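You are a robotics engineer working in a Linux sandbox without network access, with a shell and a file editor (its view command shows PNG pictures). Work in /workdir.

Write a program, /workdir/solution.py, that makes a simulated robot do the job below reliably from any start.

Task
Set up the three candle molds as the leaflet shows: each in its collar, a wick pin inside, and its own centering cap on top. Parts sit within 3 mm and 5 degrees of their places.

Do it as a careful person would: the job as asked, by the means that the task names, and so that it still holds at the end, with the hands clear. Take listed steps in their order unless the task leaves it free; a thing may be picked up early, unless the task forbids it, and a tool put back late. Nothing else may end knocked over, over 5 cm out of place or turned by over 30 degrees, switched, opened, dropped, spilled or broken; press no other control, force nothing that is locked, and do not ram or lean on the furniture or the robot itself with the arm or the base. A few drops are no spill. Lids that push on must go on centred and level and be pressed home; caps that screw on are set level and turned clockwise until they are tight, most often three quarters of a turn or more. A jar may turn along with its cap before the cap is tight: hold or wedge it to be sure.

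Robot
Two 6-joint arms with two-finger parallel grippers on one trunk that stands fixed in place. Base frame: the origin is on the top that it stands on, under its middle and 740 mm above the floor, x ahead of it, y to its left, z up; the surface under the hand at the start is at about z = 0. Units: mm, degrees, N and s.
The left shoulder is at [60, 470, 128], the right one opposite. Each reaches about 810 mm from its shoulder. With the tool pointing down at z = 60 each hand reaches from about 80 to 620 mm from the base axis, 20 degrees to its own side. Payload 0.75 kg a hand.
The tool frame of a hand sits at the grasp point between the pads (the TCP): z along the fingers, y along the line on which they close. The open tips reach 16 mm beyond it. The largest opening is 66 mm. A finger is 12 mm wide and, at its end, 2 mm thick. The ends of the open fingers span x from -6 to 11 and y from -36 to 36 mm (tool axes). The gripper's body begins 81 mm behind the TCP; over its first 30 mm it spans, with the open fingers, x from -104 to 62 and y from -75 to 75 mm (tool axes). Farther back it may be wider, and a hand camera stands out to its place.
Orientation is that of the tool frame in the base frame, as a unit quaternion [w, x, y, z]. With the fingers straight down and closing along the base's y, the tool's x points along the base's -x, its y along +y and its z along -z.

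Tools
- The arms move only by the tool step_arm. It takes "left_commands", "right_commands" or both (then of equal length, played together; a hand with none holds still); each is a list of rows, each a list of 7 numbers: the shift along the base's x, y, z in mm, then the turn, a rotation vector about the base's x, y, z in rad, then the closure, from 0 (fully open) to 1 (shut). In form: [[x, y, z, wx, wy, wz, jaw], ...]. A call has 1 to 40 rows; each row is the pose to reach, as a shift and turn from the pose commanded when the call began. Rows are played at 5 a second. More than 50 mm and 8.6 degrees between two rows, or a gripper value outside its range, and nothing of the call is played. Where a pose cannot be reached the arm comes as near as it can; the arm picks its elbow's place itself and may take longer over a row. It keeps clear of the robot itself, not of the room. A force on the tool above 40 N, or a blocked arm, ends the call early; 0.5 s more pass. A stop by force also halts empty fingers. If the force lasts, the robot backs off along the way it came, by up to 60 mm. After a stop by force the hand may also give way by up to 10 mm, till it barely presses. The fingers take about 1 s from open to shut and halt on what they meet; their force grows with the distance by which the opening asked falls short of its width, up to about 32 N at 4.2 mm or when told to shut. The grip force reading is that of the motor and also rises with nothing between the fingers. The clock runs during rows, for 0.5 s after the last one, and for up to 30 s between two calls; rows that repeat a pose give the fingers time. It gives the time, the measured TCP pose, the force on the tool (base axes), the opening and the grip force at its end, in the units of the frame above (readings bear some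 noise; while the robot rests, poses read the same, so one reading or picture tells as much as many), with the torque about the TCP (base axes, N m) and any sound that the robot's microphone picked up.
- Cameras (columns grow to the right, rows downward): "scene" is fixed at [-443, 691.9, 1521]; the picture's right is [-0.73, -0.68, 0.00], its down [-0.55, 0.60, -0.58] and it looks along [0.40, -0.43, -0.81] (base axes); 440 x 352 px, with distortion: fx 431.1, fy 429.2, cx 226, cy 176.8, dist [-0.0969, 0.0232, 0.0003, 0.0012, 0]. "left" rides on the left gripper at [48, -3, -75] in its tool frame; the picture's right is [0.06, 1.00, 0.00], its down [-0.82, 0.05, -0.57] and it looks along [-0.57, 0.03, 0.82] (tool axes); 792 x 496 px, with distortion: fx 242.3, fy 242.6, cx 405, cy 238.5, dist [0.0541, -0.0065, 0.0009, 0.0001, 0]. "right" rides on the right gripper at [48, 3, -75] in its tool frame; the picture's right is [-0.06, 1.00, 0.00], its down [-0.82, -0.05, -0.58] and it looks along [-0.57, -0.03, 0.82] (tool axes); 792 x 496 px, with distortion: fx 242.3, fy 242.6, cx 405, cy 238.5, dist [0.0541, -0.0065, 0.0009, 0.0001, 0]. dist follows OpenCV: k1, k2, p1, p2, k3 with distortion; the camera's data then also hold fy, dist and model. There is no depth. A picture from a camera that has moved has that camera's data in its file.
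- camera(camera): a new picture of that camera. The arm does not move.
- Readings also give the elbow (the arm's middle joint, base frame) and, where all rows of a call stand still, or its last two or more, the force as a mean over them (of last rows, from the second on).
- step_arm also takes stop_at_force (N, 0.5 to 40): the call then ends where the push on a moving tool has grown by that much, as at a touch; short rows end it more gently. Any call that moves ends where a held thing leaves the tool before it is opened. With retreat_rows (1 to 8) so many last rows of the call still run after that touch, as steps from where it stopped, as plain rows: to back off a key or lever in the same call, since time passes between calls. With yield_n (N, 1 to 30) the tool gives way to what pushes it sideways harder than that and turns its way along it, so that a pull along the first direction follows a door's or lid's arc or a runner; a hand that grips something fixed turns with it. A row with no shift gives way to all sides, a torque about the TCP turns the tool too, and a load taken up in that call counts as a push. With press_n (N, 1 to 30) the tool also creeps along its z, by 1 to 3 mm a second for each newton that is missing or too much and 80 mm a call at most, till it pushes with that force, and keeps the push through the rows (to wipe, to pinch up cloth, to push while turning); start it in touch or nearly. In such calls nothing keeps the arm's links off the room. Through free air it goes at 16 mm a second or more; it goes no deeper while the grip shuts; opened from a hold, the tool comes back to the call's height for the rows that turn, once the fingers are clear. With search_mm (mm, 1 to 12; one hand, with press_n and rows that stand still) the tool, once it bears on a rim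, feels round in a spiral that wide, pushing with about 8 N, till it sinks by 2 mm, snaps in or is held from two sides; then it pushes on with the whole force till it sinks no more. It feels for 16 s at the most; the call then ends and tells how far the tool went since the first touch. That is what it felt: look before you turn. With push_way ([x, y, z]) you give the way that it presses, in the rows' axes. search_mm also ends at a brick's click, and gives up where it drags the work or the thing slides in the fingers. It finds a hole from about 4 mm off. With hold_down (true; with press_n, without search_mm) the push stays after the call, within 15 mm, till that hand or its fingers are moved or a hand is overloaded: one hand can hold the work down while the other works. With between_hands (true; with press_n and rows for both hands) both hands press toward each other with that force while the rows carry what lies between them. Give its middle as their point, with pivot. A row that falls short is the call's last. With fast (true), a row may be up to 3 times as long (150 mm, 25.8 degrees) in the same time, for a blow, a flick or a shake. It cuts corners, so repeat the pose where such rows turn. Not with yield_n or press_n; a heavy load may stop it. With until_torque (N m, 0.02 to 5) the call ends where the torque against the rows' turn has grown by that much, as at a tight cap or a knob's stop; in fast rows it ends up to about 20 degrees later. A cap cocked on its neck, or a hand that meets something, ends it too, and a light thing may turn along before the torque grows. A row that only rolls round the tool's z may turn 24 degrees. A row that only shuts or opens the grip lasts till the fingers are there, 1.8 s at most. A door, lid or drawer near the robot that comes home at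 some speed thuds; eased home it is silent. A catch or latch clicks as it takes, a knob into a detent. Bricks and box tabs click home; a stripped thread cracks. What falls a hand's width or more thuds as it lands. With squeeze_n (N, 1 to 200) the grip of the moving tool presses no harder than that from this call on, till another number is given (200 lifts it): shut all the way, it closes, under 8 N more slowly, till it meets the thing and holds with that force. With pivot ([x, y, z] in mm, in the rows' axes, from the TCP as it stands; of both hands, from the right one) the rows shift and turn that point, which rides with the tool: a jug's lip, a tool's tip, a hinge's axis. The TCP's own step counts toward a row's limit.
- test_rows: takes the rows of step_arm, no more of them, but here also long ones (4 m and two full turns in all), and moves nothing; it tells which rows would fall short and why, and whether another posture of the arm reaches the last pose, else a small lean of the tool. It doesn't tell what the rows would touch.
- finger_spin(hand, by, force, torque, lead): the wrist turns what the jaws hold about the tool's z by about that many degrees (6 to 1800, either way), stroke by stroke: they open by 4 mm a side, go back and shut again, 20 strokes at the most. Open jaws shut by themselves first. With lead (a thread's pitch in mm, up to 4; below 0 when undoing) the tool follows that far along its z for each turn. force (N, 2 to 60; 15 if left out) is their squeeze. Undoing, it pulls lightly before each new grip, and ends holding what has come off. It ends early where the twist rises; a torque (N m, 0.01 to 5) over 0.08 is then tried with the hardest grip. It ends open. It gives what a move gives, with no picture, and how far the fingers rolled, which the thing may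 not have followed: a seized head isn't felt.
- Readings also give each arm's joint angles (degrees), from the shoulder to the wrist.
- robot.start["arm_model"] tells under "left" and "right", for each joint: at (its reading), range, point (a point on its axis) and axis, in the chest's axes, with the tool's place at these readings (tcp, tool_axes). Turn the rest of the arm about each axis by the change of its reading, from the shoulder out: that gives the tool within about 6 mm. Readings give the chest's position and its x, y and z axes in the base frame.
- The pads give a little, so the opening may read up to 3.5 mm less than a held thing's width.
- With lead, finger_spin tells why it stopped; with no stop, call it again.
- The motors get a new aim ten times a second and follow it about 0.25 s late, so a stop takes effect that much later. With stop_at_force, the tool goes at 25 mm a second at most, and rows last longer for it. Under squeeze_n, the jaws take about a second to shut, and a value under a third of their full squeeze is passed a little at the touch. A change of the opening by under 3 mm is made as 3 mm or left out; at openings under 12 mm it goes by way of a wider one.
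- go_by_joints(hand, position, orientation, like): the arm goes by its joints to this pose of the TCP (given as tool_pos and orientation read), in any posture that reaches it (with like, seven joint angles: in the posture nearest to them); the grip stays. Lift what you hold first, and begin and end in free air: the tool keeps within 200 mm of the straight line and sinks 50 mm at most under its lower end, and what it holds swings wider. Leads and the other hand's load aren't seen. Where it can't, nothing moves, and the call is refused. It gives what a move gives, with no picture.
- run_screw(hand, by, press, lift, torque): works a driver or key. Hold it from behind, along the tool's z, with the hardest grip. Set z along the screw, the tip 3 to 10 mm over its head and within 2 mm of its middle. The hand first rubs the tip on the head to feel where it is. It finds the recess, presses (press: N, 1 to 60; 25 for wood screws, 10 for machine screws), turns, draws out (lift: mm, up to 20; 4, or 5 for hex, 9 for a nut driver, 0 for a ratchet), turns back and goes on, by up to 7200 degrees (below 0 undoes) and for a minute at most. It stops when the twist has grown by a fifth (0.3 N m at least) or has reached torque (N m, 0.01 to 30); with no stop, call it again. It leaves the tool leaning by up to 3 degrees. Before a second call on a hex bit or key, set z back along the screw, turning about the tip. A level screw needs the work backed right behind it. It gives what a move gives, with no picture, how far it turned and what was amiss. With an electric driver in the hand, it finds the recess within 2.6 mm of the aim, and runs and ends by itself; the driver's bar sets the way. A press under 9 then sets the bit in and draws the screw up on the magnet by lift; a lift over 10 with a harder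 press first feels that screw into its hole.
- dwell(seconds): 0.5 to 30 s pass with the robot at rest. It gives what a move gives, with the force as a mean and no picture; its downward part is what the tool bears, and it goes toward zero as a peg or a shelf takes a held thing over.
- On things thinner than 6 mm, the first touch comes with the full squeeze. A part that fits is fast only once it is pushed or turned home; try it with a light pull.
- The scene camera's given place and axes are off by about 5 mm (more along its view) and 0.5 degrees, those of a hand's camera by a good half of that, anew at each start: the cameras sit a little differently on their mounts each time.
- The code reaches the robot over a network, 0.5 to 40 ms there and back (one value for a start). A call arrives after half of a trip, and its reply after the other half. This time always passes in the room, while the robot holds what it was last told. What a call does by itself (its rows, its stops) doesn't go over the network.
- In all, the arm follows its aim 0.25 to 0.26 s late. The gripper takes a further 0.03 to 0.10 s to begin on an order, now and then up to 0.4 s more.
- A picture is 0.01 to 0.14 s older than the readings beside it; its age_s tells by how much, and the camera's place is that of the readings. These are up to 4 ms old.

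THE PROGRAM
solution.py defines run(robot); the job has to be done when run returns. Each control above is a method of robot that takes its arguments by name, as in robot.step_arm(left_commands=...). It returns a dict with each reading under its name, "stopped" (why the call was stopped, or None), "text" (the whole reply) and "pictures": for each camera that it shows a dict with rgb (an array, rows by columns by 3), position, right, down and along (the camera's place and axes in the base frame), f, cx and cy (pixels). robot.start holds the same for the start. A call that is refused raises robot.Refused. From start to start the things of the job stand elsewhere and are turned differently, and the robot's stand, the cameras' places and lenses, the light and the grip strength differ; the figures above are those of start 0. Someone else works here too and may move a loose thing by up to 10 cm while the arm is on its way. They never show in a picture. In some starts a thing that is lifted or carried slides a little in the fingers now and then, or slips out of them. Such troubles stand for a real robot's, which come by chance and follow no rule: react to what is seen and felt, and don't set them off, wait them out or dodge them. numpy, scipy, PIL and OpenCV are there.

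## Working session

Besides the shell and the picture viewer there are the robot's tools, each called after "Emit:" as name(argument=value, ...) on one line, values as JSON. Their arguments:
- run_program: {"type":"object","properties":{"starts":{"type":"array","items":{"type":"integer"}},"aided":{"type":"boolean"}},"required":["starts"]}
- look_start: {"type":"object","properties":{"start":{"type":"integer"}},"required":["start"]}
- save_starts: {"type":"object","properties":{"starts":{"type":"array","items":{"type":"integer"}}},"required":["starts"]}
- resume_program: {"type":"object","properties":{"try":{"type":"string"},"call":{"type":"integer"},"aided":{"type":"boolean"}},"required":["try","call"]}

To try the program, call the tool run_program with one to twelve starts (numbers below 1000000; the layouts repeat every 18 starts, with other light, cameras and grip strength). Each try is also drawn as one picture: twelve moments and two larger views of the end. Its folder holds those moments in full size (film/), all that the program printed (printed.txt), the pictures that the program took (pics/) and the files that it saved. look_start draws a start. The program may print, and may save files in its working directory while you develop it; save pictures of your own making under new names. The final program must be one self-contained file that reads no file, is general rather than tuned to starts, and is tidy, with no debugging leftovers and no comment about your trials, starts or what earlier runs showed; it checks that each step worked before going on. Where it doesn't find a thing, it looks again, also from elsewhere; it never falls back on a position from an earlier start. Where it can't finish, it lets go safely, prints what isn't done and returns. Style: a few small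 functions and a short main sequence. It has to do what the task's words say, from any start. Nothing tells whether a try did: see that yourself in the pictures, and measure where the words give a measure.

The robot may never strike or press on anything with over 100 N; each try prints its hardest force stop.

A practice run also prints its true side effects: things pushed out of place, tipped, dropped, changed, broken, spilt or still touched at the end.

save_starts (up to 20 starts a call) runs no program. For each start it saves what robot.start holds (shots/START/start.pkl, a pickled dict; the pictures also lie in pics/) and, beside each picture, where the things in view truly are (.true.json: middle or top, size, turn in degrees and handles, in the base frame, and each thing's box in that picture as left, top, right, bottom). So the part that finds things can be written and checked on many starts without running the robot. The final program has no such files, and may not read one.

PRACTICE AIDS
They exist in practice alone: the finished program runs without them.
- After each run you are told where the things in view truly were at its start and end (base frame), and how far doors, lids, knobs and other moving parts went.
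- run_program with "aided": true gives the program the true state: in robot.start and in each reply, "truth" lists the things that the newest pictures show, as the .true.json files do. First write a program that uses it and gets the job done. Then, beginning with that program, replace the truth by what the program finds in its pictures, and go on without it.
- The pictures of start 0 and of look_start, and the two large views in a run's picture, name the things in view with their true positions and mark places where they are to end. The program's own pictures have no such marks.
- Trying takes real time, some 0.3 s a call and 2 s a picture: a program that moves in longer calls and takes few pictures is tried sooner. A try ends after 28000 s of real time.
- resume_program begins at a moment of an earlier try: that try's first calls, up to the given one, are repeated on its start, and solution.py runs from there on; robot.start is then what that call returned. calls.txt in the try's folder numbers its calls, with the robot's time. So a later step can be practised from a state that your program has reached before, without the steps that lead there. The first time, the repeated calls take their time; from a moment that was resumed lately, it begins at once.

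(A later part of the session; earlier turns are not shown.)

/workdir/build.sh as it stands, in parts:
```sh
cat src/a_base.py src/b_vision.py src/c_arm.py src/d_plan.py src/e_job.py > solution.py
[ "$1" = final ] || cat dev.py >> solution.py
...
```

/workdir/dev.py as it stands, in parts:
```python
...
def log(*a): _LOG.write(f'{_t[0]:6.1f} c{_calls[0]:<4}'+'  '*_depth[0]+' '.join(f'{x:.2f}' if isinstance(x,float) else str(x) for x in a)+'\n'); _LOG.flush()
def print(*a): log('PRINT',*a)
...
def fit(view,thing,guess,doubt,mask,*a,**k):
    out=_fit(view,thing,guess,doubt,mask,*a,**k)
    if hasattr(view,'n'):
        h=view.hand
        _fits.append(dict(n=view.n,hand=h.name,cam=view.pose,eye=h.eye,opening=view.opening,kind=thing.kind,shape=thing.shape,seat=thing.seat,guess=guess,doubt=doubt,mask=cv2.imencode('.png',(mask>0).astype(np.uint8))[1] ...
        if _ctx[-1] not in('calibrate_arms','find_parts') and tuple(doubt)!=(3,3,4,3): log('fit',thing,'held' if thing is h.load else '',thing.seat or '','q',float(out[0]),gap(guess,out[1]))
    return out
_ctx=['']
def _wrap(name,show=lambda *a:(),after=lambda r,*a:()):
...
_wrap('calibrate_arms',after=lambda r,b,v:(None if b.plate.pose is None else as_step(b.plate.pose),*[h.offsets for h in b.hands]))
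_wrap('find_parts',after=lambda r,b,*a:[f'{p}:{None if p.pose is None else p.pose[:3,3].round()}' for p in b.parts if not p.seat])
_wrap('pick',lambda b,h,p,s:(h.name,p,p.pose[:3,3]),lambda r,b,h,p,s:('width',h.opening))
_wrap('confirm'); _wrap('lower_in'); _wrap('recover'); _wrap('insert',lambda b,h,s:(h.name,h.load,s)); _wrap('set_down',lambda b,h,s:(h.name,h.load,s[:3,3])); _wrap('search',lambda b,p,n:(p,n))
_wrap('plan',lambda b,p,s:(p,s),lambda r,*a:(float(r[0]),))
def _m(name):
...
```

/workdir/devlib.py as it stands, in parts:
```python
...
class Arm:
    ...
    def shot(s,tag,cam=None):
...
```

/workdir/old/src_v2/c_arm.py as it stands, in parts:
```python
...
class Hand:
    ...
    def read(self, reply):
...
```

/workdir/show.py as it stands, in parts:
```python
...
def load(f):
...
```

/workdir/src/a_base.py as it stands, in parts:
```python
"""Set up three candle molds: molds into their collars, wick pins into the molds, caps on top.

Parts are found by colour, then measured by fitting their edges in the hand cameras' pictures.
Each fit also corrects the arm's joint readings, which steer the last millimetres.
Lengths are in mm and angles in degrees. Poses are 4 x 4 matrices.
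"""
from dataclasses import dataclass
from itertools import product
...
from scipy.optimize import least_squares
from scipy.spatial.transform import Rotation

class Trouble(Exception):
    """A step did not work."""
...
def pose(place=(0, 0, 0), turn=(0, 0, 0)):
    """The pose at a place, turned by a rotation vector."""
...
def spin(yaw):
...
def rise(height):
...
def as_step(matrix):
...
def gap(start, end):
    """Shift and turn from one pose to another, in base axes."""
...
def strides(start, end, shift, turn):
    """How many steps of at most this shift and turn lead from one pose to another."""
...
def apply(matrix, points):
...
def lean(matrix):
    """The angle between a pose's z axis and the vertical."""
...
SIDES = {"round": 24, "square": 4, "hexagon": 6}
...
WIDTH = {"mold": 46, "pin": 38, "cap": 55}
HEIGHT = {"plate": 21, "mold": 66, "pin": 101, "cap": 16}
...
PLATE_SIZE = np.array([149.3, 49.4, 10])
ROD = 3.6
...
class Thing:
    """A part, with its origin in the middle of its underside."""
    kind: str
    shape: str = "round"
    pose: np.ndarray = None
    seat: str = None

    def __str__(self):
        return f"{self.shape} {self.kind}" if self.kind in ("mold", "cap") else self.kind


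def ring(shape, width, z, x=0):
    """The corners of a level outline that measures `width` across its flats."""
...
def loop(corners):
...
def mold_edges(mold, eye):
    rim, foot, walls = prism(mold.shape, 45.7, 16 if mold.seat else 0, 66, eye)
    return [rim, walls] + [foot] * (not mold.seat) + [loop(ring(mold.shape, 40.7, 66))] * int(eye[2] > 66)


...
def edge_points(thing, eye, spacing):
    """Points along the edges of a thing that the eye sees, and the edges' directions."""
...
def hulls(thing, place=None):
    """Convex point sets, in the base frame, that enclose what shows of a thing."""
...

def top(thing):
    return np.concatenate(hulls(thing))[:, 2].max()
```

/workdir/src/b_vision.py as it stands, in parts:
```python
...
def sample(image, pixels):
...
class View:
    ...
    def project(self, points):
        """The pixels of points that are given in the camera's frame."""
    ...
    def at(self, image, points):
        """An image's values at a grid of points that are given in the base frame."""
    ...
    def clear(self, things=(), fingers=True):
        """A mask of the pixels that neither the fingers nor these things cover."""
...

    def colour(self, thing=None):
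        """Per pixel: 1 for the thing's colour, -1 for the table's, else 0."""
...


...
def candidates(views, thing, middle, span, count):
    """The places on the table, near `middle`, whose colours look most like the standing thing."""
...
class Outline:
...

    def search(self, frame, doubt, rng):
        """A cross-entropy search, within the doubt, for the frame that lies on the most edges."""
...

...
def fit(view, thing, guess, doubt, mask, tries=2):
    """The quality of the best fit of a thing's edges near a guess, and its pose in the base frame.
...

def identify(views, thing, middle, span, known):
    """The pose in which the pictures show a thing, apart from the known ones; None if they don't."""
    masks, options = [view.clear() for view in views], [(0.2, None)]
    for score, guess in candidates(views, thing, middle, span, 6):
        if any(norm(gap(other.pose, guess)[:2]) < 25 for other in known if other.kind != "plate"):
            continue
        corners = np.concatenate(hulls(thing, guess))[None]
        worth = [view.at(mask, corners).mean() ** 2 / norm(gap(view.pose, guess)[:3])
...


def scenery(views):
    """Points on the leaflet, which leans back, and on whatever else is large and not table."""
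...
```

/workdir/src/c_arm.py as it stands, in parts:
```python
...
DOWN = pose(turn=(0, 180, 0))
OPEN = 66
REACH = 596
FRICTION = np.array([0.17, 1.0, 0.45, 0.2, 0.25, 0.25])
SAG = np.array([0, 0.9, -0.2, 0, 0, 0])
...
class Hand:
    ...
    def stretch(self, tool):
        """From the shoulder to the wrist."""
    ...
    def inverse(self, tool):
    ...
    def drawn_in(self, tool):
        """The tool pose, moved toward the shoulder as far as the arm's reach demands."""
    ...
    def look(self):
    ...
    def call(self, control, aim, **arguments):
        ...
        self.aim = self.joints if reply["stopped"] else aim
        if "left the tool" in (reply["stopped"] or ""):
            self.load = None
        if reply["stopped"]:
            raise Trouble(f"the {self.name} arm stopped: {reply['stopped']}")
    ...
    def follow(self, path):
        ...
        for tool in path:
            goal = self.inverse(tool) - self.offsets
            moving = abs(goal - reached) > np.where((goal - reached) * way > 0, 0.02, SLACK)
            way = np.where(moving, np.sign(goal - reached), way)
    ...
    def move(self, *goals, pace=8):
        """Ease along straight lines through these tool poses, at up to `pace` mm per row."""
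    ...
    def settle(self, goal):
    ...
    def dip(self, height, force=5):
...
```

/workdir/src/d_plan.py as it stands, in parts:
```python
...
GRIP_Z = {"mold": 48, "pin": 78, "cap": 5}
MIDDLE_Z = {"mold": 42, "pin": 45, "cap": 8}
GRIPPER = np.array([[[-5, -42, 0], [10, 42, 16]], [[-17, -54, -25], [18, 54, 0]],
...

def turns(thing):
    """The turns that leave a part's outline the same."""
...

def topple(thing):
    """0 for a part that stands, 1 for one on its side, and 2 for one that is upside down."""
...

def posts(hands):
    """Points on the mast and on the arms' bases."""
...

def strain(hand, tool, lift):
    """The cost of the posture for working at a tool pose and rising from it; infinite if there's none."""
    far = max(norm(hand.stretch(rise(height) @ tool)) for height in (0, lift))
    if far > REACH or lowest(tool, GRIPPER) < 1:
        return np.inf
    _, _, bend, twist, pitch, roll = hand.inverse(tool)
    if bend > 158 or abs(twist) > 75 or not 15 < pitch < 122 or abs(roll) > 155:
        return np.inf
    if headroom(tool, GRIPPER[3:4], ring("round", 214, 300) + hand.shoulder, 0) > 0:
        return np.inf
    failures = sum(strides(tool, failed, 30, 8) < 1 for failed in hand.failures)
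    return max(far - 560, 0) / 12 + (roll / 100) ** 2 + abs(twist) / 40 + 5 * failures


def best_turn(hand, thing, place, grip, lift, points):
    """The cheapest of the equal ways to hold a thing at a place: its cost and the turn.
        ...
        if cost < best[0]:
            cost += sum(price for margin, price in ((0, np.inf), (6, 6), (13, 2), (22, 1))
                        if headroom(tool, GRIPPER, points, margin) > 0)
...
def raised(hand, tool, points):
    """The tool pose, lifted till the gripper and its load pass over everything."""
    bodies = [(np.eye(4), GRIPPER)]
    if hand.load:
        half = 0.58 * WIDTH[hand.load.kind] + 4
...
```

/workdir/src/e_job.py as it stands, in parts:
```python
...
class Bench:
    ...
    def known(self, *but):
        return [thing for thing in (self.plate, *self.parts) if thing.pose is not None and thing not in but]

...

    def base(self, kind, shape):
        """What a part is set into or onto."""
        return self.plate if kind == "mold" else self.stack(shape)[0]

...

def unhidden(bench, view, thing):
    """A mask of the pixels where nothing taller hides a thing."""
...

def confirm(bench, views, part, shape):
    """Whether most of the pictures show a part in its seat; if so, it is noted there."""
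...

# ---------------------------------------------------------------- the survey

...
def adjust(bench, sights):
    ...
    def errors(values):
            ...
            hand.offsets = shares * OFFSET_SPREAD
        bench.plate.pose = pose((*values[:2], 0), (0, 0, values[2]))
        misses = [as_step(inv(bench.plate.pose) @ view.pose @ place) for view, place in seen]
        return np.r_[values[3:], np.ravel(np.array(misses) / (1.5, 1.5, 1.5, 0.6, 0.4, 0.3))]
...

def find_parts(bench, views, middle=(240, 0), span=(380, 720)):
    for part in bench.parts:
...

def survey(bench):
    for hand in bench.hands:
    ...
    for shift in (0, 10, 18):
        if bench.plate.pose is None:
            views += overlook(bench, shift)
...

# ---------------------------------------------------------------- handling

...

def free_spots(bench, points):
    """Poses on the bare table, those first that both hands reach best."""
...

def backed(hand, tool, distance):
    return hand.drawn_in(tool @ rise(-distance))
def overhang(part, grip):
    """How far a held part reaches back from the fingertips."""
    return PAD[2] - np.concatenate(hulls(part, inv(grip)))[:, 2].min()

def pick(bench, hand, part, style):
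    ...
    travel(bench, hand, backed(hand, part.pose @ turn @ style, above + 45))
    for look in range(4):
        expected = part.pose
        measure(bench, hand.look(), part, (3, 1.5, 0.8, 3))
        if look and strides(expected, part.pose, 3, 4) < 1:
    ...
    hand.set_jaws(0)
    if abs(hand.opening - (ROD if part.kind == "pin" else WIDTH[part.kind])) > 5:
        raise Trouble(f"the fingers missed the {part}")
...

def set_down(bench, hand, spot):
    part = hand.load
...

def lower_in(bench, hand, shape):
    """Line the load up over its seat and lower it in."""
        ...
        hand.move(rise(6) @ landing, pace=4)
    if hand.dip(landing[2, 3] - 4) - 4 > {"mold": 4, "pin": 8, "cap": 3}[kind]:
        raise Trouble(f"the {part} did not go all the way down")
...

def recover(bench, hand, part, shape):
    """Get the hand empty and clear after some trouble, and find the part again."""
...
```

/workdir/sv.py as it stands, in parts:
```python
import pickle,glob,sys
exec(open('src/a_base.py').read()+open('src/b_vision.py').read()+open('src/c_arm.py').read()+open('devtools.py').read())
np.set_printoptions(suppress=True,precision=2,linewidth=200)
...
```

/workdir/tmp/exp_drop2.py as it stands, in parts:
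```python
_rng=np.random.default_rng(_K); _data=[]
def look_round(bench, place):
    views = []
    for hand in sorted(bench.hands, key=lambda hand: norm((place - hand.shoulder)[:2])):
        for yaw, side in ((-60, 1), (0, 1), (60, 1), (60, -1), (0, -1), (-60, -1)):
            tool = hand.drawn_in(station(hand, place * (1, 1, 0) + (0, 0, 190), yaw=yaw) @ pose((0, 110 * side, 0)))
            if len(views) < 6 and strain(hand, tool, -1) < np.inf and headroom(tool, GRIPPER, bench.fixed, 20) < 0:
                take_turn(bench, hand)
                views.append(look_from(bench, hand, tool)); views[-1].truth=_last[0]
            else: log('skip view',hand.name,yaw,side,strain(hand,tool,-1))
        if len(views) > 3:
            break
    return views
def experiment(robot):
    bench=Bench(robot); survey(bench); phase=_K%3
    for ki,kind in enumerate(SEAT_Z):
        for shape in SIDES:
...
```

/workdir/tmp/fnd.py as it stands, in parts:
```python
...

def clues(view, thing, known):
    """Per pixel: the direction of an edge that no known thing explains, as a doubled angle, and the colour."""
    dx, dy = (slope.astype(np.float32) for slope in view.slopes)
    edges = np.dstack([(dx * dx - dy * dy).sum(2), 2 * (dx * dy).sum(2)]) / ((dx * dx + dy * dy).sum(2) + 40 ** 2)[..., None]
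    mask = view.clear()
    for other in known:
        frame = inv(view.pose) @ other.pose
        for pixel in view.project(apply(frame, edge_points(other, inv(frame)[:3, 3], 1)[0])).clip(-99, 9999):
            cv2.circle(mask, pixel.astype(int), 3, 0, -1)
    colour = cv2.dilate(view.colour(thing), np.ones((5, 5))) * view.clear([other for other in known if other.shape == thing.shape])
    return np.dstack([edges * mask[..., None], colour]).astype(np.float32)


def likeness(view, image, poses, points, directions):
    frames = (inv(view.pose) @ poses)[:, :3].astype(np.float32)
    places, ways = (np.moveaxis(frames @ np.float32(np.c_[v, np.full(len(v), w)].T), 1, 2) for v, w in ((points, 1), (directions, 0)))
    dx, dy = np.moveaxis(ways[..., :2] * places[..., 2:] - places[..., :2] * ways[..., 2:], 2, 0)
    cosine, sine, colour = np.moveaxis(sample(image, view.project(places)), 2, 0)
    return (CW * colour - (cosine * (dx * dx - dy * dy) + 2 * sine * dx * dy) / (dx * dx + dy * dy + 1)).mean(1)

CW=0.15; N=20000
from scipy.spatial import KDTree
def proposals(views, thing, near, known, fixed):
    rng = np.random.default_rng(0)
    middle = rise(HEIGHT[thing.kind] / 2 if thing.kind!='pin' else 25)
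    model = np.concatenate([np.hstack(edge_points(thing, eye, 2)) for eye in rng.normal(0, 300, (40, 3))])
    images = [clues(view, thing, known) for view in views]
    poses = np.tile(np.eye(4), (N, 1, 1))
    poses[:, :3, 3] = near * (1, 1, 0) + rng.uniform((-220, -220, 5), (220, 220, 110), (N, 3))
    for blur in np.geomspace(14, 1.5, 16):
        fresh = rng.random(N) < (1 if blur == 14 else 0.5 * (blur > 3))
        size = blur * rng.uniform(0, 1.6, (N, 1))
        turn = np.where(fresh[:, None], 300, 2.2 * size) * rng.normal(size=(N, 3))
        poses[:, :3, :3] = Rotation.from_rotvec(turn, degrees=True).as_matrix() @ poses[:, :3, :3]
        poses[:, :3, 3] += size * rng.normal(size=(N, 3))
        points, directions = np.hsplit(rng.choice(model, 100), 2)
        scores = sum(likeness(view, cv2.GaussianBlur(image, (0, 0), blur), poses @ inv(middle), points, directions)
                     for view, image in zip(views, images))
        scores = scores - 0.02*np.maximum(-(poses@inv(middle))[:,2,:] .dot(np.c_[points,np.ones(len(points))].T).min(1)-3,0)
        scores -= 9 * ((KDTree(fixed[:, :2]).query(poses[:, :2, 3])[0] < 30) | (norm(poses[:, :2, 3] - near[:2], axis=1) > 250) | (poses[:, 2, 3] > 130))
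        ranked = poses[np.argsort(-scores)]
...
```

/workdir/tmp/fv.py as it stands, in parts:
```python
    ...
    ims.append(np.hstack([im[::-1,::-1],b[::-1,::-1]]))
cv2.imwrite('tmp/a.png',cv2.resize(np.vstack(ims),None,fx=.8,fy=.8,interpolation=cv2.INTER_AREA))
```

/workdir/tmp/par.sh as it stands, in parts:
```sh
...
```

```bash
cd /workdir; python3 - <<'E'
s=open('src/a_base.py').read()
s=s.replace("return [rim, walls] + [foot] * (not mold.seat) + [loop(ring(mold.shape, 40.7, 66))] * int(eye[2] > 66)","return [rim, walls, loop(ring(mold.shape, 40.7, 66))] + [foot] * (not mold.seat)")
open('src/a_base.py','w').write(s)
s=open('tmp/fnd.py').read()
a=s.index("        scores = scores - 0.02"); b=s.index("\n",a)
s=s[:a]+s[b+1:]
s=s.replace("        points, directions = np.hsplit","""        low = (poses[:, 2] @ np.c_[hull, np.ones(len(hull))].T).min(1)
        over_plate = (abs(apply(inv(known[0].pose), poses[:, :3, 3])[:, :2]) < PLATE_SIZE[:2] + 20).all(1)
        poses[:, 2, 3] += np.clip(low, 0, 100 * over_plate) - low
        points, directions = np.hsplit""")
s=s.replace("    images = [","    hull = np.concatenate(hulls(thing, inv(middle)))\n    images = [").replace(" | (poses[:, 2, 3] > 130)","")
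open('tmp/fnd.py','w').write(s)
E
sh tmp/par.sh fnd 'runs/023_start*' $(seq 0 21)
```

```text
0 pin t 0 OK  good (0.67, 3) bad (0.6, 0, 1, 232) 9s
1 square cap t 160 BAD good None bad (0.25, 5, 15, 194) 19s
2 hexagon cap t 11 OK  good (0.54, 0) bad (0.31, 3, 169, 5) 16s
3 round mold t 76 OK  good (0.48, 3) bad (0.45, 2, 104, 2) 14s
4 square mold t 22 OK  good (0.53, 1) bad (0.38, 0, 156, 2) 16s
5 hexagon mold t 0 OK  good (0.56, 10) bad (0.43, 1, 179, 3) 16s
6 round cap t 23 OK  good (0.63, 2) bad (0.36, 2, 157, 1) 16s
7 square cap t 26 OK  good (0.58, 0) bad (0.32, 0, 154, 6) 18s
8 hexagon cap t 180 OK  good (0.53, 1) bad (0.45, 0, 4, 3) 10s
10 square mold t 71 BAD good (0.53, 3) bad (0.56, 3, 110, 5) 15s
11 pin t 101 OK  good (0.37, 1) bad (0.27, 9, 89, 35) 11s
12 pin t 0 OK  good (0.73, 0) bad (0.31, 4, 12, 18) 11s
13 pin t 146 BAD good (0.35, 7) bad (0.39, 0, 1, 97) 11s
14 round cap t 0 OK  good (0.67, 0) bad (0.33, 0, 173, 6) 17s
15 round mold t 90 OK  good (0.59, 3) bad (0.39, 4, 117, 43) 10s
16 square mold t 99 OK  good (0.51, 2) bad (0.44, 1, 74, 1) 15s
17 hexagon mold t 0 OK  good (0.58, 3) bad (0.44, 0, 179, 1) 15s
18 pin t 101 OK  good (0.5, 0) bad (0.24, 10, 78, 19) 12s
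19 pin t 101 OK  good (0.55, 9) bad None 12s
20 round mold t 90 OK  good (0.5, 1) bad (0.22, 2, 74, 11) 14s
21 square mold t 90 OK  good (0.56, 3) bad (0.34, 8, 75, 8) 10s
```

```bash
cd /workdir; cat > tmp/dv.py <<'E'
from tmp.drops import *
C=cases(sys.argv[1]); ims=[]
for i in map(int,sys.argv[2:]):
    d=C[i]; row=[]
    for v in views(d):
        p=v.project(apply(inv(v.pose),d['true']['centre']))
        im=cv2.getRectSubPix(v.shot['rgb'][:,:,::-1].copy(),(110,110),tuple(map(float,p)))[::-1,::-1]
        im=cv2.resize(im,None,fx=2,fy=2,interpolation=cv2.INTER_CUBIC); cv2.putText(im,str(i),(5,25),0,0.8,(0,0,255),2); row.append(im)
    ims.append(np.hstack((row+[row[0]*0]*6)[:6]))
cv2.imwrite('tmp/a.png',np.vstack(ims))
E
python3 -m tmp.dv 'runs/023_start*' 1 10 3
```

```text
(no output)
```

View /workdir/tmp/a.png

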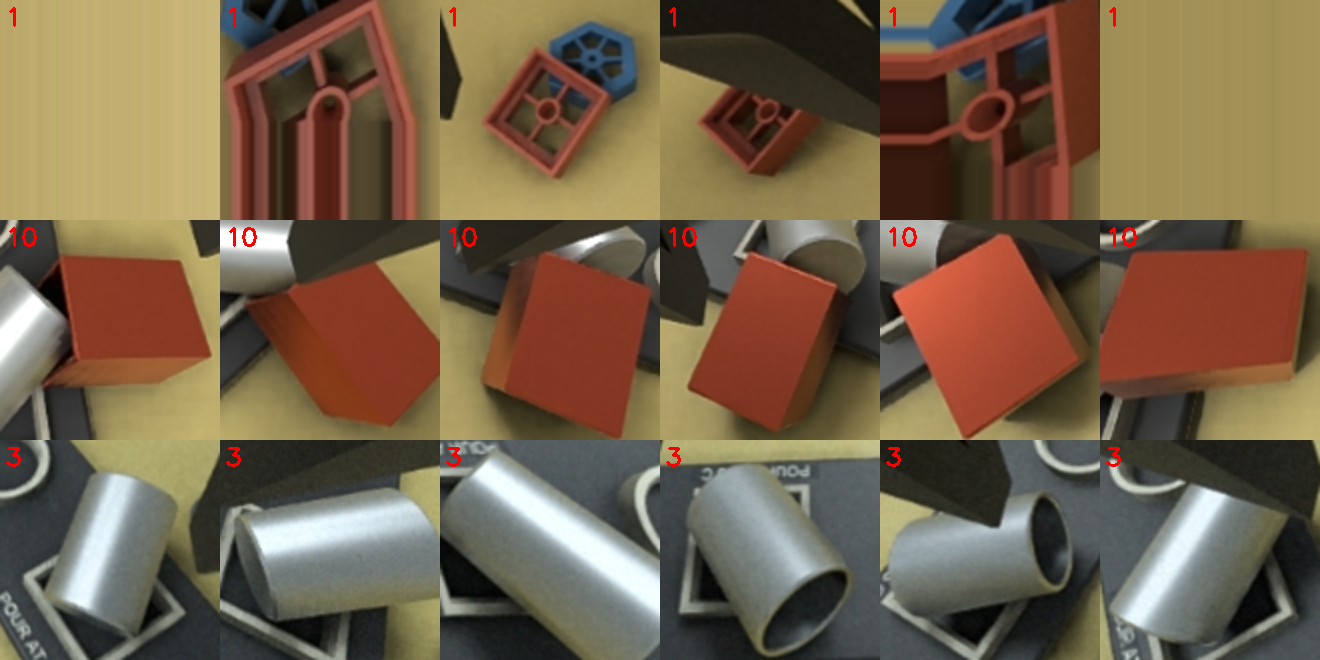

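```bash
cd /workdir; python3 - <<'E'
import glob,re,collections
import numpy as np
R=collections.defaultdict(list)
for f in glob.glob('runs/02[023]_start*/log.txt'):
    kind=None; dip=None
    for l in open(f):
        m=re.search(r'INSERT \w+ (\w+ mold|pin|\w+ cap)',l)
        if m: kind=m.group(1)
        m=re.search(r'dip -> (\S+) F (\S+)',l)
        if m: dip=float(m.group(1))-4
        if 'TROUBLE' in l and 'all the way' in l and dip is not None: R[kind.split()[-1],'stall'].append(dip); dip=None
        m=re.search(r'PRINT CONFIRM .* (0\.\d+) \[(.*)\]',l)
        if m and dip is not None:
            off=np.array(m.group(2).split(),float); R[kind.split()[-1],'released'].append(dip); R[kind.split()[-1],'z'].append(off[2]); R[kind.split()[-1],'xy'].append(np.hypot(*off[:2])); R[kind.split()[-1],'q'].append(float(m.group(1))); dip=None
for k in sorted(R): print(k,len(R[k]),np.percentile(R[k],[0,2,10,50,90,98,100]).round(2))
E
cat > tmp/pinq.py <<'E'
from tmp.drops import *
def rodq(v,mold):
    g=mold.pose@rise(4); q,seen=fit(v,Thing('pin','round',g,mold.shape),g,(1.3,1.5,.5,1),v.clear(),3)
    vis=v.at(v.clear(),apply(g,[[(0,0,z) for z in (65,80,100)]])).mean()
    return q,vis
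if __name__=='__main__':
  for d in cases('runs/023_start*'):
    if d['part'][0]=='mold': continue
    K=[Thing(*k) for k in d['known']]; V=views(d); out=''
    for m in K:
        if m.kind=='mold' and m.seat:
            has=any(k.kind=='pin' and k.seat==m.seat for k in K); qs=[]
            for v in V:
                q,p=fit(v,K[0],K[0].pose,(2.5,2,.6,1),v.clear(K[1:]),3)
                if q<.35: continue
                mm=Thing('mold',m.shape,p@inv(K[0].pose)@m.pose,m.seat); mm.pose=fit(v,mm,mm.pose,(.5,.5,.15,.5),v.clear())[1]
                q,vis=rodq(v,mm)
                if vis>.9: qs.append(q)
            out+=f" {'+' if has else '-'}{m.shape[0]} "+','.join('%d'%(100*q) for q in sorted(qs))
    print(d['run'][-2:],out)
E
python3 -m tmp.pinq
```

```text
('cap', 'q') 19 [0.48 0.48 0.51 0.55 0.62 0.64 0.65]
('cap', 'released') 19 [-1.05 -0.92 -0.55  0.44  1.69  2.35  2.39]
('cap', 'stall') 11 [ 3.58  3.63  3.83  5.89 10.39 10.67 10.74]
('cap', 'xy') 19 [0.1  0.14 0.28 0.5  1.01 2.75 3.53]
('cap', 'z') 19 [-2.1  -1.67 -0.9   0.1   0.6   1.06  1.1 ]
('mold', 'q') 77 [0.47 0.49 0.54 0.61 0.66 0.71 0.72]
('mold', 'released') 77 [-1.66 -1.37 -1.04 -0.19  1.03  2.1   2.39]
('mold', 'stall') 4 [5.29 5.4  5.83 7.46 8.62 8.9  8.97]
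('mold', 'xy') 77 [0.1  0.12 0.26 0.64 2.07 2.54 4.05]
('mold', 'z') 77 [-1.9  -1.   -0.84 -0.1   0.74  1.24  4.3 ]
('pin', 'q') 46 [0.15 0.2  0.26 0.36 0.46 0.53 0.56]
('pin', 'released') 46 [-2.45 -0.82 -0.52  0.51  1.54  1.96  2.33]
('pin', 'xy') 46 [0.   0.18 0.28 0.6  1.16 1.8  2.06]
('pin', 'z') 46 [-0.3  -0.3  -0.1   0.4   0.7   0.92  1.1 ]
61  -r 2 -s 2,10,12 -h 8,11,18,22
62  +r 33,51 +s 51,59,65 +h 62,67,69
62  +r 33,35,43,60 +s 40,41,42,47,56 +h 38,69
65  +r 17,18,20,21,28,45 +s 40,42,55 +h 
65  +r 20,25,26 +s 17,18,35,37,40,47 +h 10,57
65  +r 19,34 +s 33,49 +h 44,49,55,56
67  -r 0,0,24 -s 0,4,16 -h 0,2
67  -r 1,6,16 -s 0,0,0,6 -h 0,2,2
67  -r 5,10,10 -s 0,22 -h 1,1,8,8,18,20
68  +r 30,31,49 +s 33 +h 68,68
70  -r 1,1,5 -s 0,1,2,17 -h 5,10
70  -r 0,0,2 -s 1,2,4 -h 1,1,17
```

```bash
cd /workdir; python3 - <<'E'
import re
def sub(s,a,b,n=1):
    assert s.count(a)>=1,a
    return s.replace(a,b)
def between(s,a,b,new):
    i=s.index(a); j=s.index(b,i) if b else len(s)
    return s[:i]+new+s[j:]
# ---- a
s=open('src/a_base.py').read()
s=between(s,'"""Set up','from dataclasses','''"""Set up three candle molds: molds into their collars, wick pins into the molds, caps on top.

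Both arms are first calibrated on the plate. Parts are found by their colours and measured by
fitting their edges in the hand cameras' pictures; the joint readings steer the last millimetres.
A part that was moved or has slipped is searched for, stood up if need be, and taken again.
Lengths are in mm and angles in degrees. Poses are 4 x 4 matrices in the base frame.
""" '''.rstrip()+'\n')
s=sub(s,"from scipy.spatial.transform","from scipy.spatial import KDTree\nfrom scipy.spatial.transform")
s=between(s,'    """A part, with its origin','    def __str__','''    """A part, with its origin in the middle of its underside.

    `seat` names the collar at which it is in place. While it is `lost`, its pose is only a hint.
    """
    kind: str
    shape: str = "round"
    pose: np.ndarray = None
    seat: str = None
    lost: bool = True

''')
s=sub(s,'''def top(thing):
    return np.concatenate(hulls(thing))[:, 2].max()
''','''def corners_of(thing, place=None):
    return np.concatenate(hulls(thing, place))


def top(thing):
    return corners_of(thing)[:, 2].max()
''')
open('src/a_base.py','w').write(s)
# ---- b
s=open('src/b_vision.py').read()
s=sub(s,'''    def colour(self, thing=None):''','''    def unexplained(self, known):
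        """A mask of the pixels that lie neither on the fingers nor on a known thing's edges."""
        mask = self.clear()
        for thing in known:
            frame = inv(self.pose) @ thing.pose
            points = apply(frame, edge_points(thing, inv(frame)[:3, 3], 1)[0])
            for pixel in self.project(points).clip(-99, 9999).astype(int):
                cv2.circle(mask, pixel, 3, 0, -1)
        return mask

    def colour(self, thing=None):''')
s=sub(s,"np.concatenate(hulls(thing, guess))[None]","corners_of(thing, guess)[None]")
s=between(s,'def identify','    masks, options','''def identify(views, thing, known):
    """Where the pictures show a thing standing on the table, apart from the known ones, or None."""
''')
s=sub(s,"candidates(views, thing, middle, span, 6)","candidates(views, thing, (240, 0), (380, 720), 6)")
s=sub(s,'''def scenery(views):''','''def clues(view, thing, known):
    """Per pixel: the direction of an unexplained edge, as a doubled angle, and the thing's colour."""
    dx, dy = np.array(view.slopes, np.float32)
    scale = view.unexplained(known) / ((dx * dx + dy * dy).sum(2) + 40 ** 2)
    alike = [other for other in known if other.shape == thing.shape]
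    colour = cv2.dilate(view.colour(thing), np.ones((5, 5))) * view.clear(alike)
    return np.dstack([(dx * dx - dy * dy).sum(2) * scale, 2 * (dx * dy).sum(2) * scale, colour])


def likeness(view, image, poses, edges):
    """For each pose, how well these edge points and directions agree with a picture's clues."""
    frames = (inv(view.pose) @ poses)[:, :3].astype(np.float32)
    ways = np.moveaxis(frames[..., :3] @ edges[:, 3:].T, 1, 2)
    points = np.moveaxis(frames[..., :3] @ edges[:, :3].T + frames[..., 3:], 1, 2)
    dx, dy = np.moveaxis(ways[..., :2] * points[..., 2:] - points[..., :2] * ways[..., 2:], 2, 0)
    cosine, sine, colour = np.moveaxis(sample(image, view.project(points)), 2, 0)
    return (0.15 * colour - (cosine * (dx * dx - dy * dy) + 2 * sine * dx * dy) / (dx * dx + dy * dy + 1)).mean(1)


def proposals(views, thing, near, known, fixed, count=20000):
    """Likely poses of a thing that lies in any way near a place, bred from random ones."""
    rng, origin, plate = np.random.default_rng(0), rise(-min(HEIGHT[thing.kind] / 2, 28)), known[0]
    edges = np.concatenate([np.hstack(edge_points(thing, eye, 2)) for eye in rng.normal(0, 300, (40, 3))])
    images, poses = [clues(view, thing, known) for view in views], np.tile(np.eye(4), (count, 1, 1))
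    axes, places = poses[:, :3, :3], poses[:, :3, 3]
    places += near * (1, 1, 0) + rng.uniform((-220, -220, 5), (220, 220, 110), (count, 3))
    for blur in np.geomspace(14, 1.5, 16):
        size = blur * rng.uniform(0, 1.6, (count, 1))
        turn = np.where(rng.random((count, 1)) < (blur > 13) + 0.5 * (blur > 3), 300, 2.2 * size)
        axes[:] = Rotation.from_rotvec(rng.normal(0, turn, (count, 3)), degrees=True).as_matrix() @ axes
        places += rng.normal(0, size, (count, 3))
        bottom = places[:, 2] + (axes[:, 2] @ corners_of(thing, origin).T).min(1)
        over_plate = (abs(apply(inv(plate.pose), places)[:, :2]) < PLATE_SIZE[:2] + 20).all(1)
        places[:, 2] += np.clip(bottom, 0, 100 * over_plate) - bottom
        some = rng.choice(edges, 100).astype(np.float32)
        scores = sum(likeness(view, cv2.GaussianBlur(image, (0, 0), blur), poses @ origin, some)
                     for view, image in zip(views, images))
        scores[(KDTree(fixed[:, :2]).query(places[:, :2])[0] < 30) | (norm((places - near)[:, :2], axis=1) > 250)] = -9
        ranked = poses[np.argsort(-scores)]
        cells = np.c_[ranked[:, :3, 3] / 30, ranked[:, :3, 2] * 2].round()
        best = ranked[np.sort(np.unique(cells, axis=0, return_index=True)[1])[:int(40 * blur)]]
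        poses[:] = best[(len(best) * rng.random(count) ** 2).astype(int)]
    return best[:10] @ origin


def locate(views, thing, near, known, fixed):
    """The quality and the pose of the best fit of a thing that lies in any way near a place."""
    masks = [view.unexplained(known) for view in views]

    def judged(guess):
        place = max((fit(view, thing, guess, (2, 2, 4, 4), mask, 1) for view, mask in zip(views, masks)), key=first)[1]
        qualities = sorted(fit(view, thing, place, (1, 1, 0.7, 0.7), mask, 1)[0] for view, mask in zip(views, masks))
        return sum(qualities[-4:]) / 4, place

    options = sorted(map(judged, proposals(views, thing, near, known, fixed)), key=first)[-3:]
    flip = pose((0, 0, HEIGHT[thing.kind]), (180, 0, 0))
    return max(options + [judged(place @ flip) for _, place in options], key=first)


def scenery(views):''')
open('src/b_vision.py','w').write(s)
# ---- c
s=open('src/c_arm.py').read()
s=sub(s,'''        if "left the tool" in (reply["stopped"] or ""):
            self.load = None
''','''        if self.load and ("left the tool" in reply["text"] or self.opening < 1):
            part, self.load, self.load.lost = self.load, None, True
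            raise Trouble(f"the {part} slipped from the fingers")
'''.replace("part, self.load, self.load.lost = self.load, None, True","part, self.load = self.load, None\n            part.lost = True"))
s=sub(s,"            goal = self.inverse(tool) - self.offsets\n","            goal = np.minimum(self.inverse(tool) - self.offsets, LIMITS)\n")
s=sub(s,"FRICTION = ","LIMITS = np.array([174, 69, 177, 174, 125, 174])\nFRICTION = ")
open('src/c_arm.py','w').write(s)
# ---- d
s=open('src/d_plan.py').read()
s=between(s,'MIDDLE_Z =','def turns','''SLANT_Z = {"mold": 42, "pin": 34, "cap": 5}
FINGER = np.array([[[-5, 26, 0], [10, 42, 16]], [[-17, 26, -25], [18, 54, 0]], [[-32, 26, -60], [26, 68, -25]]])
BODY = np.array([[[-36, -76, -200], [36, 76, -60]], [[30, -22, -115], [64, 22, -62]],
                 [[-104, -32, -200], [-30, 32, -81]]])
GRIPPER = np.r_[FINGER, np.sort(FINGER * (1, -1, 1), axis=1), BODY]


''')
s=between(s,'def topple','def posts','''def toppled(thing):
    return lean(thing.pose) > 40


def styles(thing):
    """The ways to hold a part: tool poses in its frame, each with a cost for its tilt.

    A toppled part is held aslant, so that the hand can turn it up.
    """
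    if not toppled(thing):
        return [(cost, rise(GRIP_Z[thing.kind]) @ pose(turn=(0, -tilt, 0)) @ DOWN @ pose(-PAD))
                for cost, tilt in ((0, 0), (0.6, 10), (2.4, 20), (2, -10), (4, -20))]
    yaws = (0, 30) if str(thing) == "hexagon mold" else (0,)
    return [(yaw / 15, pose((0, 0, SLANT_Z[thing.kind]), (0, 0, yaw))
             @ pose(turn=(0, side * (lean(thing.pose) - slant), 0)) @ DOWN @ pose(-PAD) @ rise(4))
            for yaw, side, slant in product(yaws, (1, -1), (55, 42, 25))]


''')
s=between(s,'def strain','def best_turn','''def strain(hand, tool, lift):
    """The cost of the posture for working at a tool pose and rising from it; infinite if there's none."""
    far = max(norm(hand.stretch(rise(height) @ tool)) for height in (0, lift))
    if far > REACH or lowest(tool, GRIPPER) < 2:
        return np.inf
    _, _, bend, twist, pitch, roll = hand.inverse(tool)
    if bend > 158 or abs(twist) > 95 or not 15 < pitch < 122 or abs(roll) > 160:
        return np.inf
    if headroom(tool, BODY[:1], ring("round", 214, 300) + hand.shoulder, 0) > 0:
        return np.inf
    failures = sum(strides(tool, failed, 30, 8) < 1 for failed in hand.failures)
    return max(far - 560, 0) / 12 + (roll / 100) ** 2 + abs(twist) / 40 + 5 * failures


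''')
s=sub(s,"((0, np.inf), (6, 6), (13, 2), (22, 1))","((-3, np.inf), (0, 30), (6, 6), (13, 2), (22, 1))")
s=sub(s,"    bodies = [(np.eye(4), GRIPPER)]\n","    bodies = [(np.eye(4), GRIPPER)]\n")
open('src/d_plan.py','w').write(s)
# ---- e
s=open('src/e_job.py').read()
s=sub(s,"if thing.pose is not None and thing not in but]","if not thing.lost and thing not in but]")
s=sub(s,'''    def base(self, kind, shape):''','''    def filled(self, kind, shape):
        return any(part.kind == kind for part in self.stack(shape))

    def base(self, kind, shape):''')
s=sub(s,'''        return self.plate if kind == "mold" else self.stack(shape)[0]''','''        return self.plate if kind == "mold" else self.parts[list(SIDES).index(shape)]''')
s=sub(s,'''def unhidden(''','''def look_round(bench, place):
    """Pictures of a place from all round it, by the nearer hand as far as it can."""
    views = []
    for hand in sorted(bench.hands, key=lambda hand: norm((place - hand.shoulder)[:2])):
        for yaw, side in ((-60, 1), (0, 1), (60, 1), (60, -1), (0, -1), (-60, -1)):
            tool = hand.drawn_in(station(hand, place * (1, 1, 0) + (0, 0, 215), yaw=yaw) @ pose((0, 110 * side, 0)))
            if len(views) < 6 and strain(hand, tool, -1) < np.inf and headroom(tool, GRIPPER, bench.fixed, 25) < 0:
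                take_turn(bench, hand)
                views.append(look_from(bench, hand, tool))
        if len(views) > 4:
            break
    return views


def unhidden(''')
s=between(s,'def confirm','# ---------------------------------------------------------------- the survey','''def evidence(bench, view, part, shape):
    """How clearly a picture shows a part in its seat; 1 is clear enough."""
    guess = nearest_turn(part, bench.seat(part.kind, shape))
    doubt = (1.3, 1.5, 0.5, 1) if part.kind == "pin" else (1.5, 2, 1, 25 if part.shape == "round" else 2)
    quality, seen = fit(view, Thing(part.kind, part.shape, guess, shape), guess, doubt, view.clear(), 3)
    off = as_step(inv(guess) @ seen)
    return quality / (0.2 if part.kind == "pin" else 0.33) * (max(norm(off[:2]), abs(off[2]), norm(off[3:5])) < 2.8)


def confirm(bench, views, part, shape):
    """Note whether the pictures show a part in its seat, and a cap with the pin through its hub."""
    parts = [part] + [pin for pin in bench.stack(shape) if pin.kind == "pin" and part.kind == "cap"]
    crown, scores = rise(HEIGHT[part.kind]), []
    for view in views:
        if view.at(view.clear(), (bench.seat(part.kind, shape) @ crown)[None, None, :3, 3]).all():
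            with suppress(Trouble):
                measure_seat(bench, view, part.kind, shape)
                scores.append([evidence(bench, view, each, shape) for each in parts])
    part.seat, part.lost = None, not scores or np.mean(scores, 0).min() < 1
    if not part.lost:
        part.pose, part.seat = nearest_turn(part, bench.seat(part.kind, shape)), shape
    return part.seat


''')
s=sub(s,"        bench.plate.pose = pose((*values[:2], 0), (0, 0, values[2]))\n","        bench.plate.pose, bench.plate.lost = pose((*values[:2], 0), (0, 0, values[2])), False\n")
s=between(s,'def find_parts','def survey','''def find_parts(bench, views):
    for part in bench.parts:
        place = identify(views, part, bench.known())
        part.pose, part.lost = (bench.plate.pose, True) if place is None else (place, False)


''')
s=s.replace("if bench.plate.pose is None:","if bench.plate.lost:")
s=between(s,'def search','# ---------------------------------------------------------------- handling','''def search(bench, part):
    """Look for a lost part: where it was last seen, then all over the table. It may be in a seat."""
    last = part.pose[:3, 3]
    regions = [np.array([x, y, 0]) for x, y in product((130, 400), (-450, -150, 150, 450))]
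    for near in [last, *sorted(regions, key=lambda region: norm(region - last))]:
        for closer in (False, True):
            views = look_round(bench, near)
            for shape in SIDES if part.kind == "pin" else [part.shape]:
                if not bench.filled(part.kind, shape) and confirm(bench, views, part, shape):
                    return
            quality, place = locate(views, part, near, bench.known(), bench.fixed) if views else (0, None)
            if quality > 0.3 and (closer or norm((place[:3, 3] - near)[:2]) < 80):
                part.pose, part.lost = place, False
                return
            if quality < 0.2:
                break
            near = place[:3, 3]
    raise Trouble(f"the {part} was not found")


''')
s=between(s,'def free_spots','def backed','''def rests(bench, part, points):
    """Poses on the bare table in which to let go of a part, each with a cost.

    Where the hand can't turn it all the way up, it is let go aslant, so that it tips onto its foot.
    """
    spots = np.mgrid[60:500:20, -300:301:20, 0:1].reshape(3, -1).T
    spots = [spot for spot in spots if norm(points[:, :2] - spot[:2], axis=1).min() > 55]
    spots.sort(key=lambda spot: max(norm(spot - hand.shoulder) for hand in bench.hands))
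    options = [(0, pose(spot)) for spot in spots[:60:2] + spots[60::25]]
    if toppled(part):
        slant = pose(turn=(0, 62, 0)) @ spin(30 * (part.shape == "hexagon"))
        above = rise(16 - corners_of(part, slant)[:, 2].min())
        roomy = [spot for spot in spots if norm(points[:, :2] - spot[:2], axis=1).min() > 85]
        options += [(20, pose(spot, (0, 0, 100 * index)) @ above @ slant) for index, spot in enumerate(roomy[:40])]
    return options


def plan(bench, part, shape):
    """The cheapest way to a part's seat: its cost, the hand and style, and a rest on the way, if needed."""
    seat, points = bench.seat(part.kind, shape), bench.obstacles(part)
    taking = ease(bench, part, part.pose, 35, points)
    landing = ease(bench, part, seat, LIFT[part.kind] + 15, bench.obstacles(part, *bench.stack(shape)))
    options = [((taking + landing).min() + 1000 * toppled(part), taking + landing, None)]
    if options[0][0] > 14:
        for cost, rest in rests(bench, part, points):
            stop = ease(bench, part, rest, 35, points)
            cost += 8 + (norm(gap(part.pose, rest)[:3]) + norm(gap(rest, seat)[:3])) / 200
            options.append((cost + (taking + stop).min() + (0 if toppled(part) else (stop + landing).min()),
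                            taking + stop, rest))
    cost, costs, rest = min(options, key=first)
    hand, style = np.unravel_index(costs.argmin(), costs.shape)
    return cost, part, bench.hands[hand], styles(part)[style][1], rest


''')
s=sub(s,"np.concatenate(hulls(part, inv(grip)))[:, 2].min()","corners_of(part, inv(grip))[:, 2].min()")
s=sub(s,"    for look in range(4):\n        expected = part.pose\n        measure(bench, hand.look(), part, (3, 1.5, 0.8, 3))","    part.lost = True\n    for look in range(4):\n        expected = part.pose\n        measure(bench, hand.look(), part, (3, 1.5, 0.8 if lean(part.pose) < 3 else 2, 3))")
s=sub(s,"if abs(hand.opening - (ROD if part.kind == \"pin\" else WIDTH[part.kind])) > 5:","if not -2.6 < hand.opening - (ROD if part.kind == \"pin\" else WIDTH[part.kind]) < 9:")
s=between(s,'def set_down','def lower_in','''def set_down(bench, hand, rest):
    part, upright = hand.load, lean(rest) < 1
    turn = approach(bench, hand, rest, 10, bench.obstacles(part))
    measure_load(hand.look())
    landing = rest @ turn @ hand.grip
    hand.settle(rise(4 * upright) @ landing)
    if upright:
        hand.dip(landing[2, 3] - 8)
    release(hand)
    if upright:
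        measure(bench, hand.look(), part, (3, 3, 2, 3))
        part.lost = False


''')
s=sub(s,'{"mold": 4, "pin": 8, "cap": 3}','{"mold": 2.2, "pin": 8, "cap": 3}')
s=between(s,'def recover',None,'''def free(bench, hand):
    """Get a hand empty, open and clear, whatever it was doing."""
    if hand.load:
        part, points = hand.load, bench.obstacles(hand.load)
        set_down(bench, hand, min(rests(bench, part, points), key=lambda option: option[0]
                                  + best_turn(hand, part, option[1], hand.grip, 10, points)[0]
                                  + norm(gap(option[1], part.pose)[:3]) / 100)[1])
    elif hand.jaw or hand.pose[2, 3] < 130:
        hand.set_jaws(OPEN)
        hand.move(backed(hand, hand.pose, 50), pace=12)


def attempt(bench, kind, shape):
    """Take the next step toward filling a seat: find a lost part, or move one."""
    parts = [part for part in bench.parts if part.kind == kind and not part.seat
             and (kind == "pin" or part.shape == shape)]
    for part in parts:
        if part.lost:
            return search(bench, part)
    cost, part, hand, style, rest = min((plan(bench, part, shape) for part in parts), key=first)
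    if cost == np.inf:
        raise Trouble(f"no hand can move the {part}")
    pick(bench, hand, part, style)
    return insert(bench, hand, shape) if rest is None else set_down(bench, hand, rest)


def install(bench, kind, shape):
    troubled = False
    for _ in range(16):
        try:
            for hand in bench.hands * troubled:
                free(bench, hand)
            if bench.filled(kind, shape):
                return
            troubled = False
            attempt(bench, kind, shape)
        except Trouble as trouble:
            print(trouble)
            troubled = True
    raise Trouble(f"gave up on the {kind} at the {shape} collar")


def inspect(bench):
    """Whether all caps still sit on their molds, each with a pin through its hub."""
    views = look_round(bench, bench.plate.pose[:3, 3])
    return all([confirm(bench, views, part, part.shape) for part in bench.parts if part.kind == "cap"])


def withdraw(bench):
    for hand in bench.hands:
        with suppress(Trouble):
            free(bench, hand)
        with suppress(Trouble):
            if hand.load:
                hand.dip(0)
                release(hand)
            park(bench, hand)


def run(robot):
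    bench = Bench(robot)
    try:
        survey(bench)
        for _ in range(3):
            for kind, shape in product(SEAT_Z, SIDES):
                install(bench, kind, shape)
            if inspect(bench):
                break
    except Trouble as trouble:
        print(trouble)
    withdraw(bench)
    missing = [str(part) for part in bench.parts if not part.seat]
    print("Not in place: " + ", ".join(missing) if missing else "All three molds are set up.")
''')
open('src/e_job.py','w').write(s)
s=open('src/a_base.py').read()
s=sub(s,"from dataclasses","from contextlib import suppress\nfrom dataclasses")
open('src/a_base.py','w').write(s)
s=open('dev.py').read()
s=sub(s,"_wrap('recover'); ","_wrap('free',lambda b,h:(h.name,h.load)); _wrap('inspect',after=lambda r,b:(r,)); _wrap('locate',after=lambda r,*a:(float(r[0]),r[1][:3,3],float(lean(r[1])))); ")
s=sub(s,"_wrap('search',lambda b,p,n:(p,n))","_wrap('search',lambda b,p:(p,p.pose[:3,3]))")
s=sub(s,"lambda r,*a:(float(r[0]),))","lambda r,*a:(float(r[0]),r[2].name,float(lean(r[3]@DOWN)),None if r[4] is None else (r[4][:3,3],round(lean(r[4])))))")
s=sub(s,"('calibrate_arms','find_parts')","('calibrate_arms','find_parts','locate')")
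s=sub(s,"None if p.pose is None else p.pose[:3,3].round()","None if p.lost else p.pose[:3,3].round()")
s=sub(s,"    if hasattr(view,'n'):","    if hasattr(view,'n') and _ctx[-1]!='locate':")
s=sub(s,"_wrap('confirm');","_wrap('confirm',lambda b,v,p,s:(p,s),lambda r,*a:(r,));")
open('dev.py','w').write(s)
E
sh build.sh; cat tmp/off.py
```

```text
"""offline check of survey + planning on saved survey data"""
import sys,pickle,glob,time
sys.path.insert(0,'.')
exec(''.join(open(f'src/{n}.py').read() for n in('a_base','b_vision','c_arm','d_plan','e_job')))
from devtools import FakeRobot
np.set_printoptions(suppress=True,precision=1,linewidth=200)
def bench_of(s):
    start,log=pickle.load(open(glob.glob(f'runs/01[34]_start{s}/survey.pkl')[0],'rb'))
    b=Bench(FakeRobot(start)); V=[]; T={}
    for name,tag,shot,opening,tr in log:
        h=b.hands[name=='right']; h.note(camera_pose(shot)@inv(h.mount)); h.opening=opening; V.append(View(h,shot))
        if len(V) in(1,9): calibrate_camera(V[-1])
        for t in tr: T[(t['name'],tuple(np.round(t['centre'])))]=t
    calibrate_arms(b,V); p=scenery(V); sh=np.array([h.shoulder[:2] for h in b.hands])
    b.fixed=np.r_[b.fixed,p[norm(p[:,None,:2]-sh,axis=2).min(1)>260]]
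    find_parts(b,V)
    return b,V,list(T.values())
if __name__=='__main__':
  for s in map(int,sys.argv[1:]):
    t0=time.time(); b,V,T=bench_of(s); t1=time.time(); out=[]
    err=[min(norm(p.pose[:2,3]-t['centre'][:2]) for t in T if t['name'].endswith(p.kind) and (p.kind=='pin' or p.shape in t['name'])) if p.pose is not None else -1 for p in b.parts]
    pickle.dump(([(h.offsets,h.eye) for h in b.hands],[t.pose for t in (b.plate,*b.parts)],b.fixed),open(f'tmp/bench{s}.pkl','wb'))
    for kind in SEAT_Z:
        for shape in SIDES:
            for k in range(3):
                parts=[p for p in b.parts if p.kind==kind and not p.seat and (kind=='pin' or p.shape==shape)]
                cost,hand,style,spot,part=min(((*plan(b,p,shape),p) for p in parts),key=first)
                out.append(f'{kind[0]}{shape[0]}:{hand.name[0]}{lean(style@DOWN):.0f}/{cost:.0f}'+('' if spot is None else f'@{spot[0,3]:.0f},{spot[1,3]:.0f}'))
                if spot is None: part.pose=b.seat(kind,shape); part.seat=shape; break
                part.pose=spot
    print(s,f'{t1-t0:.0f}s {time.time()-t1:.0f}s maxerr {max(err):.0f} min {min(err):.0f}',*out)
```

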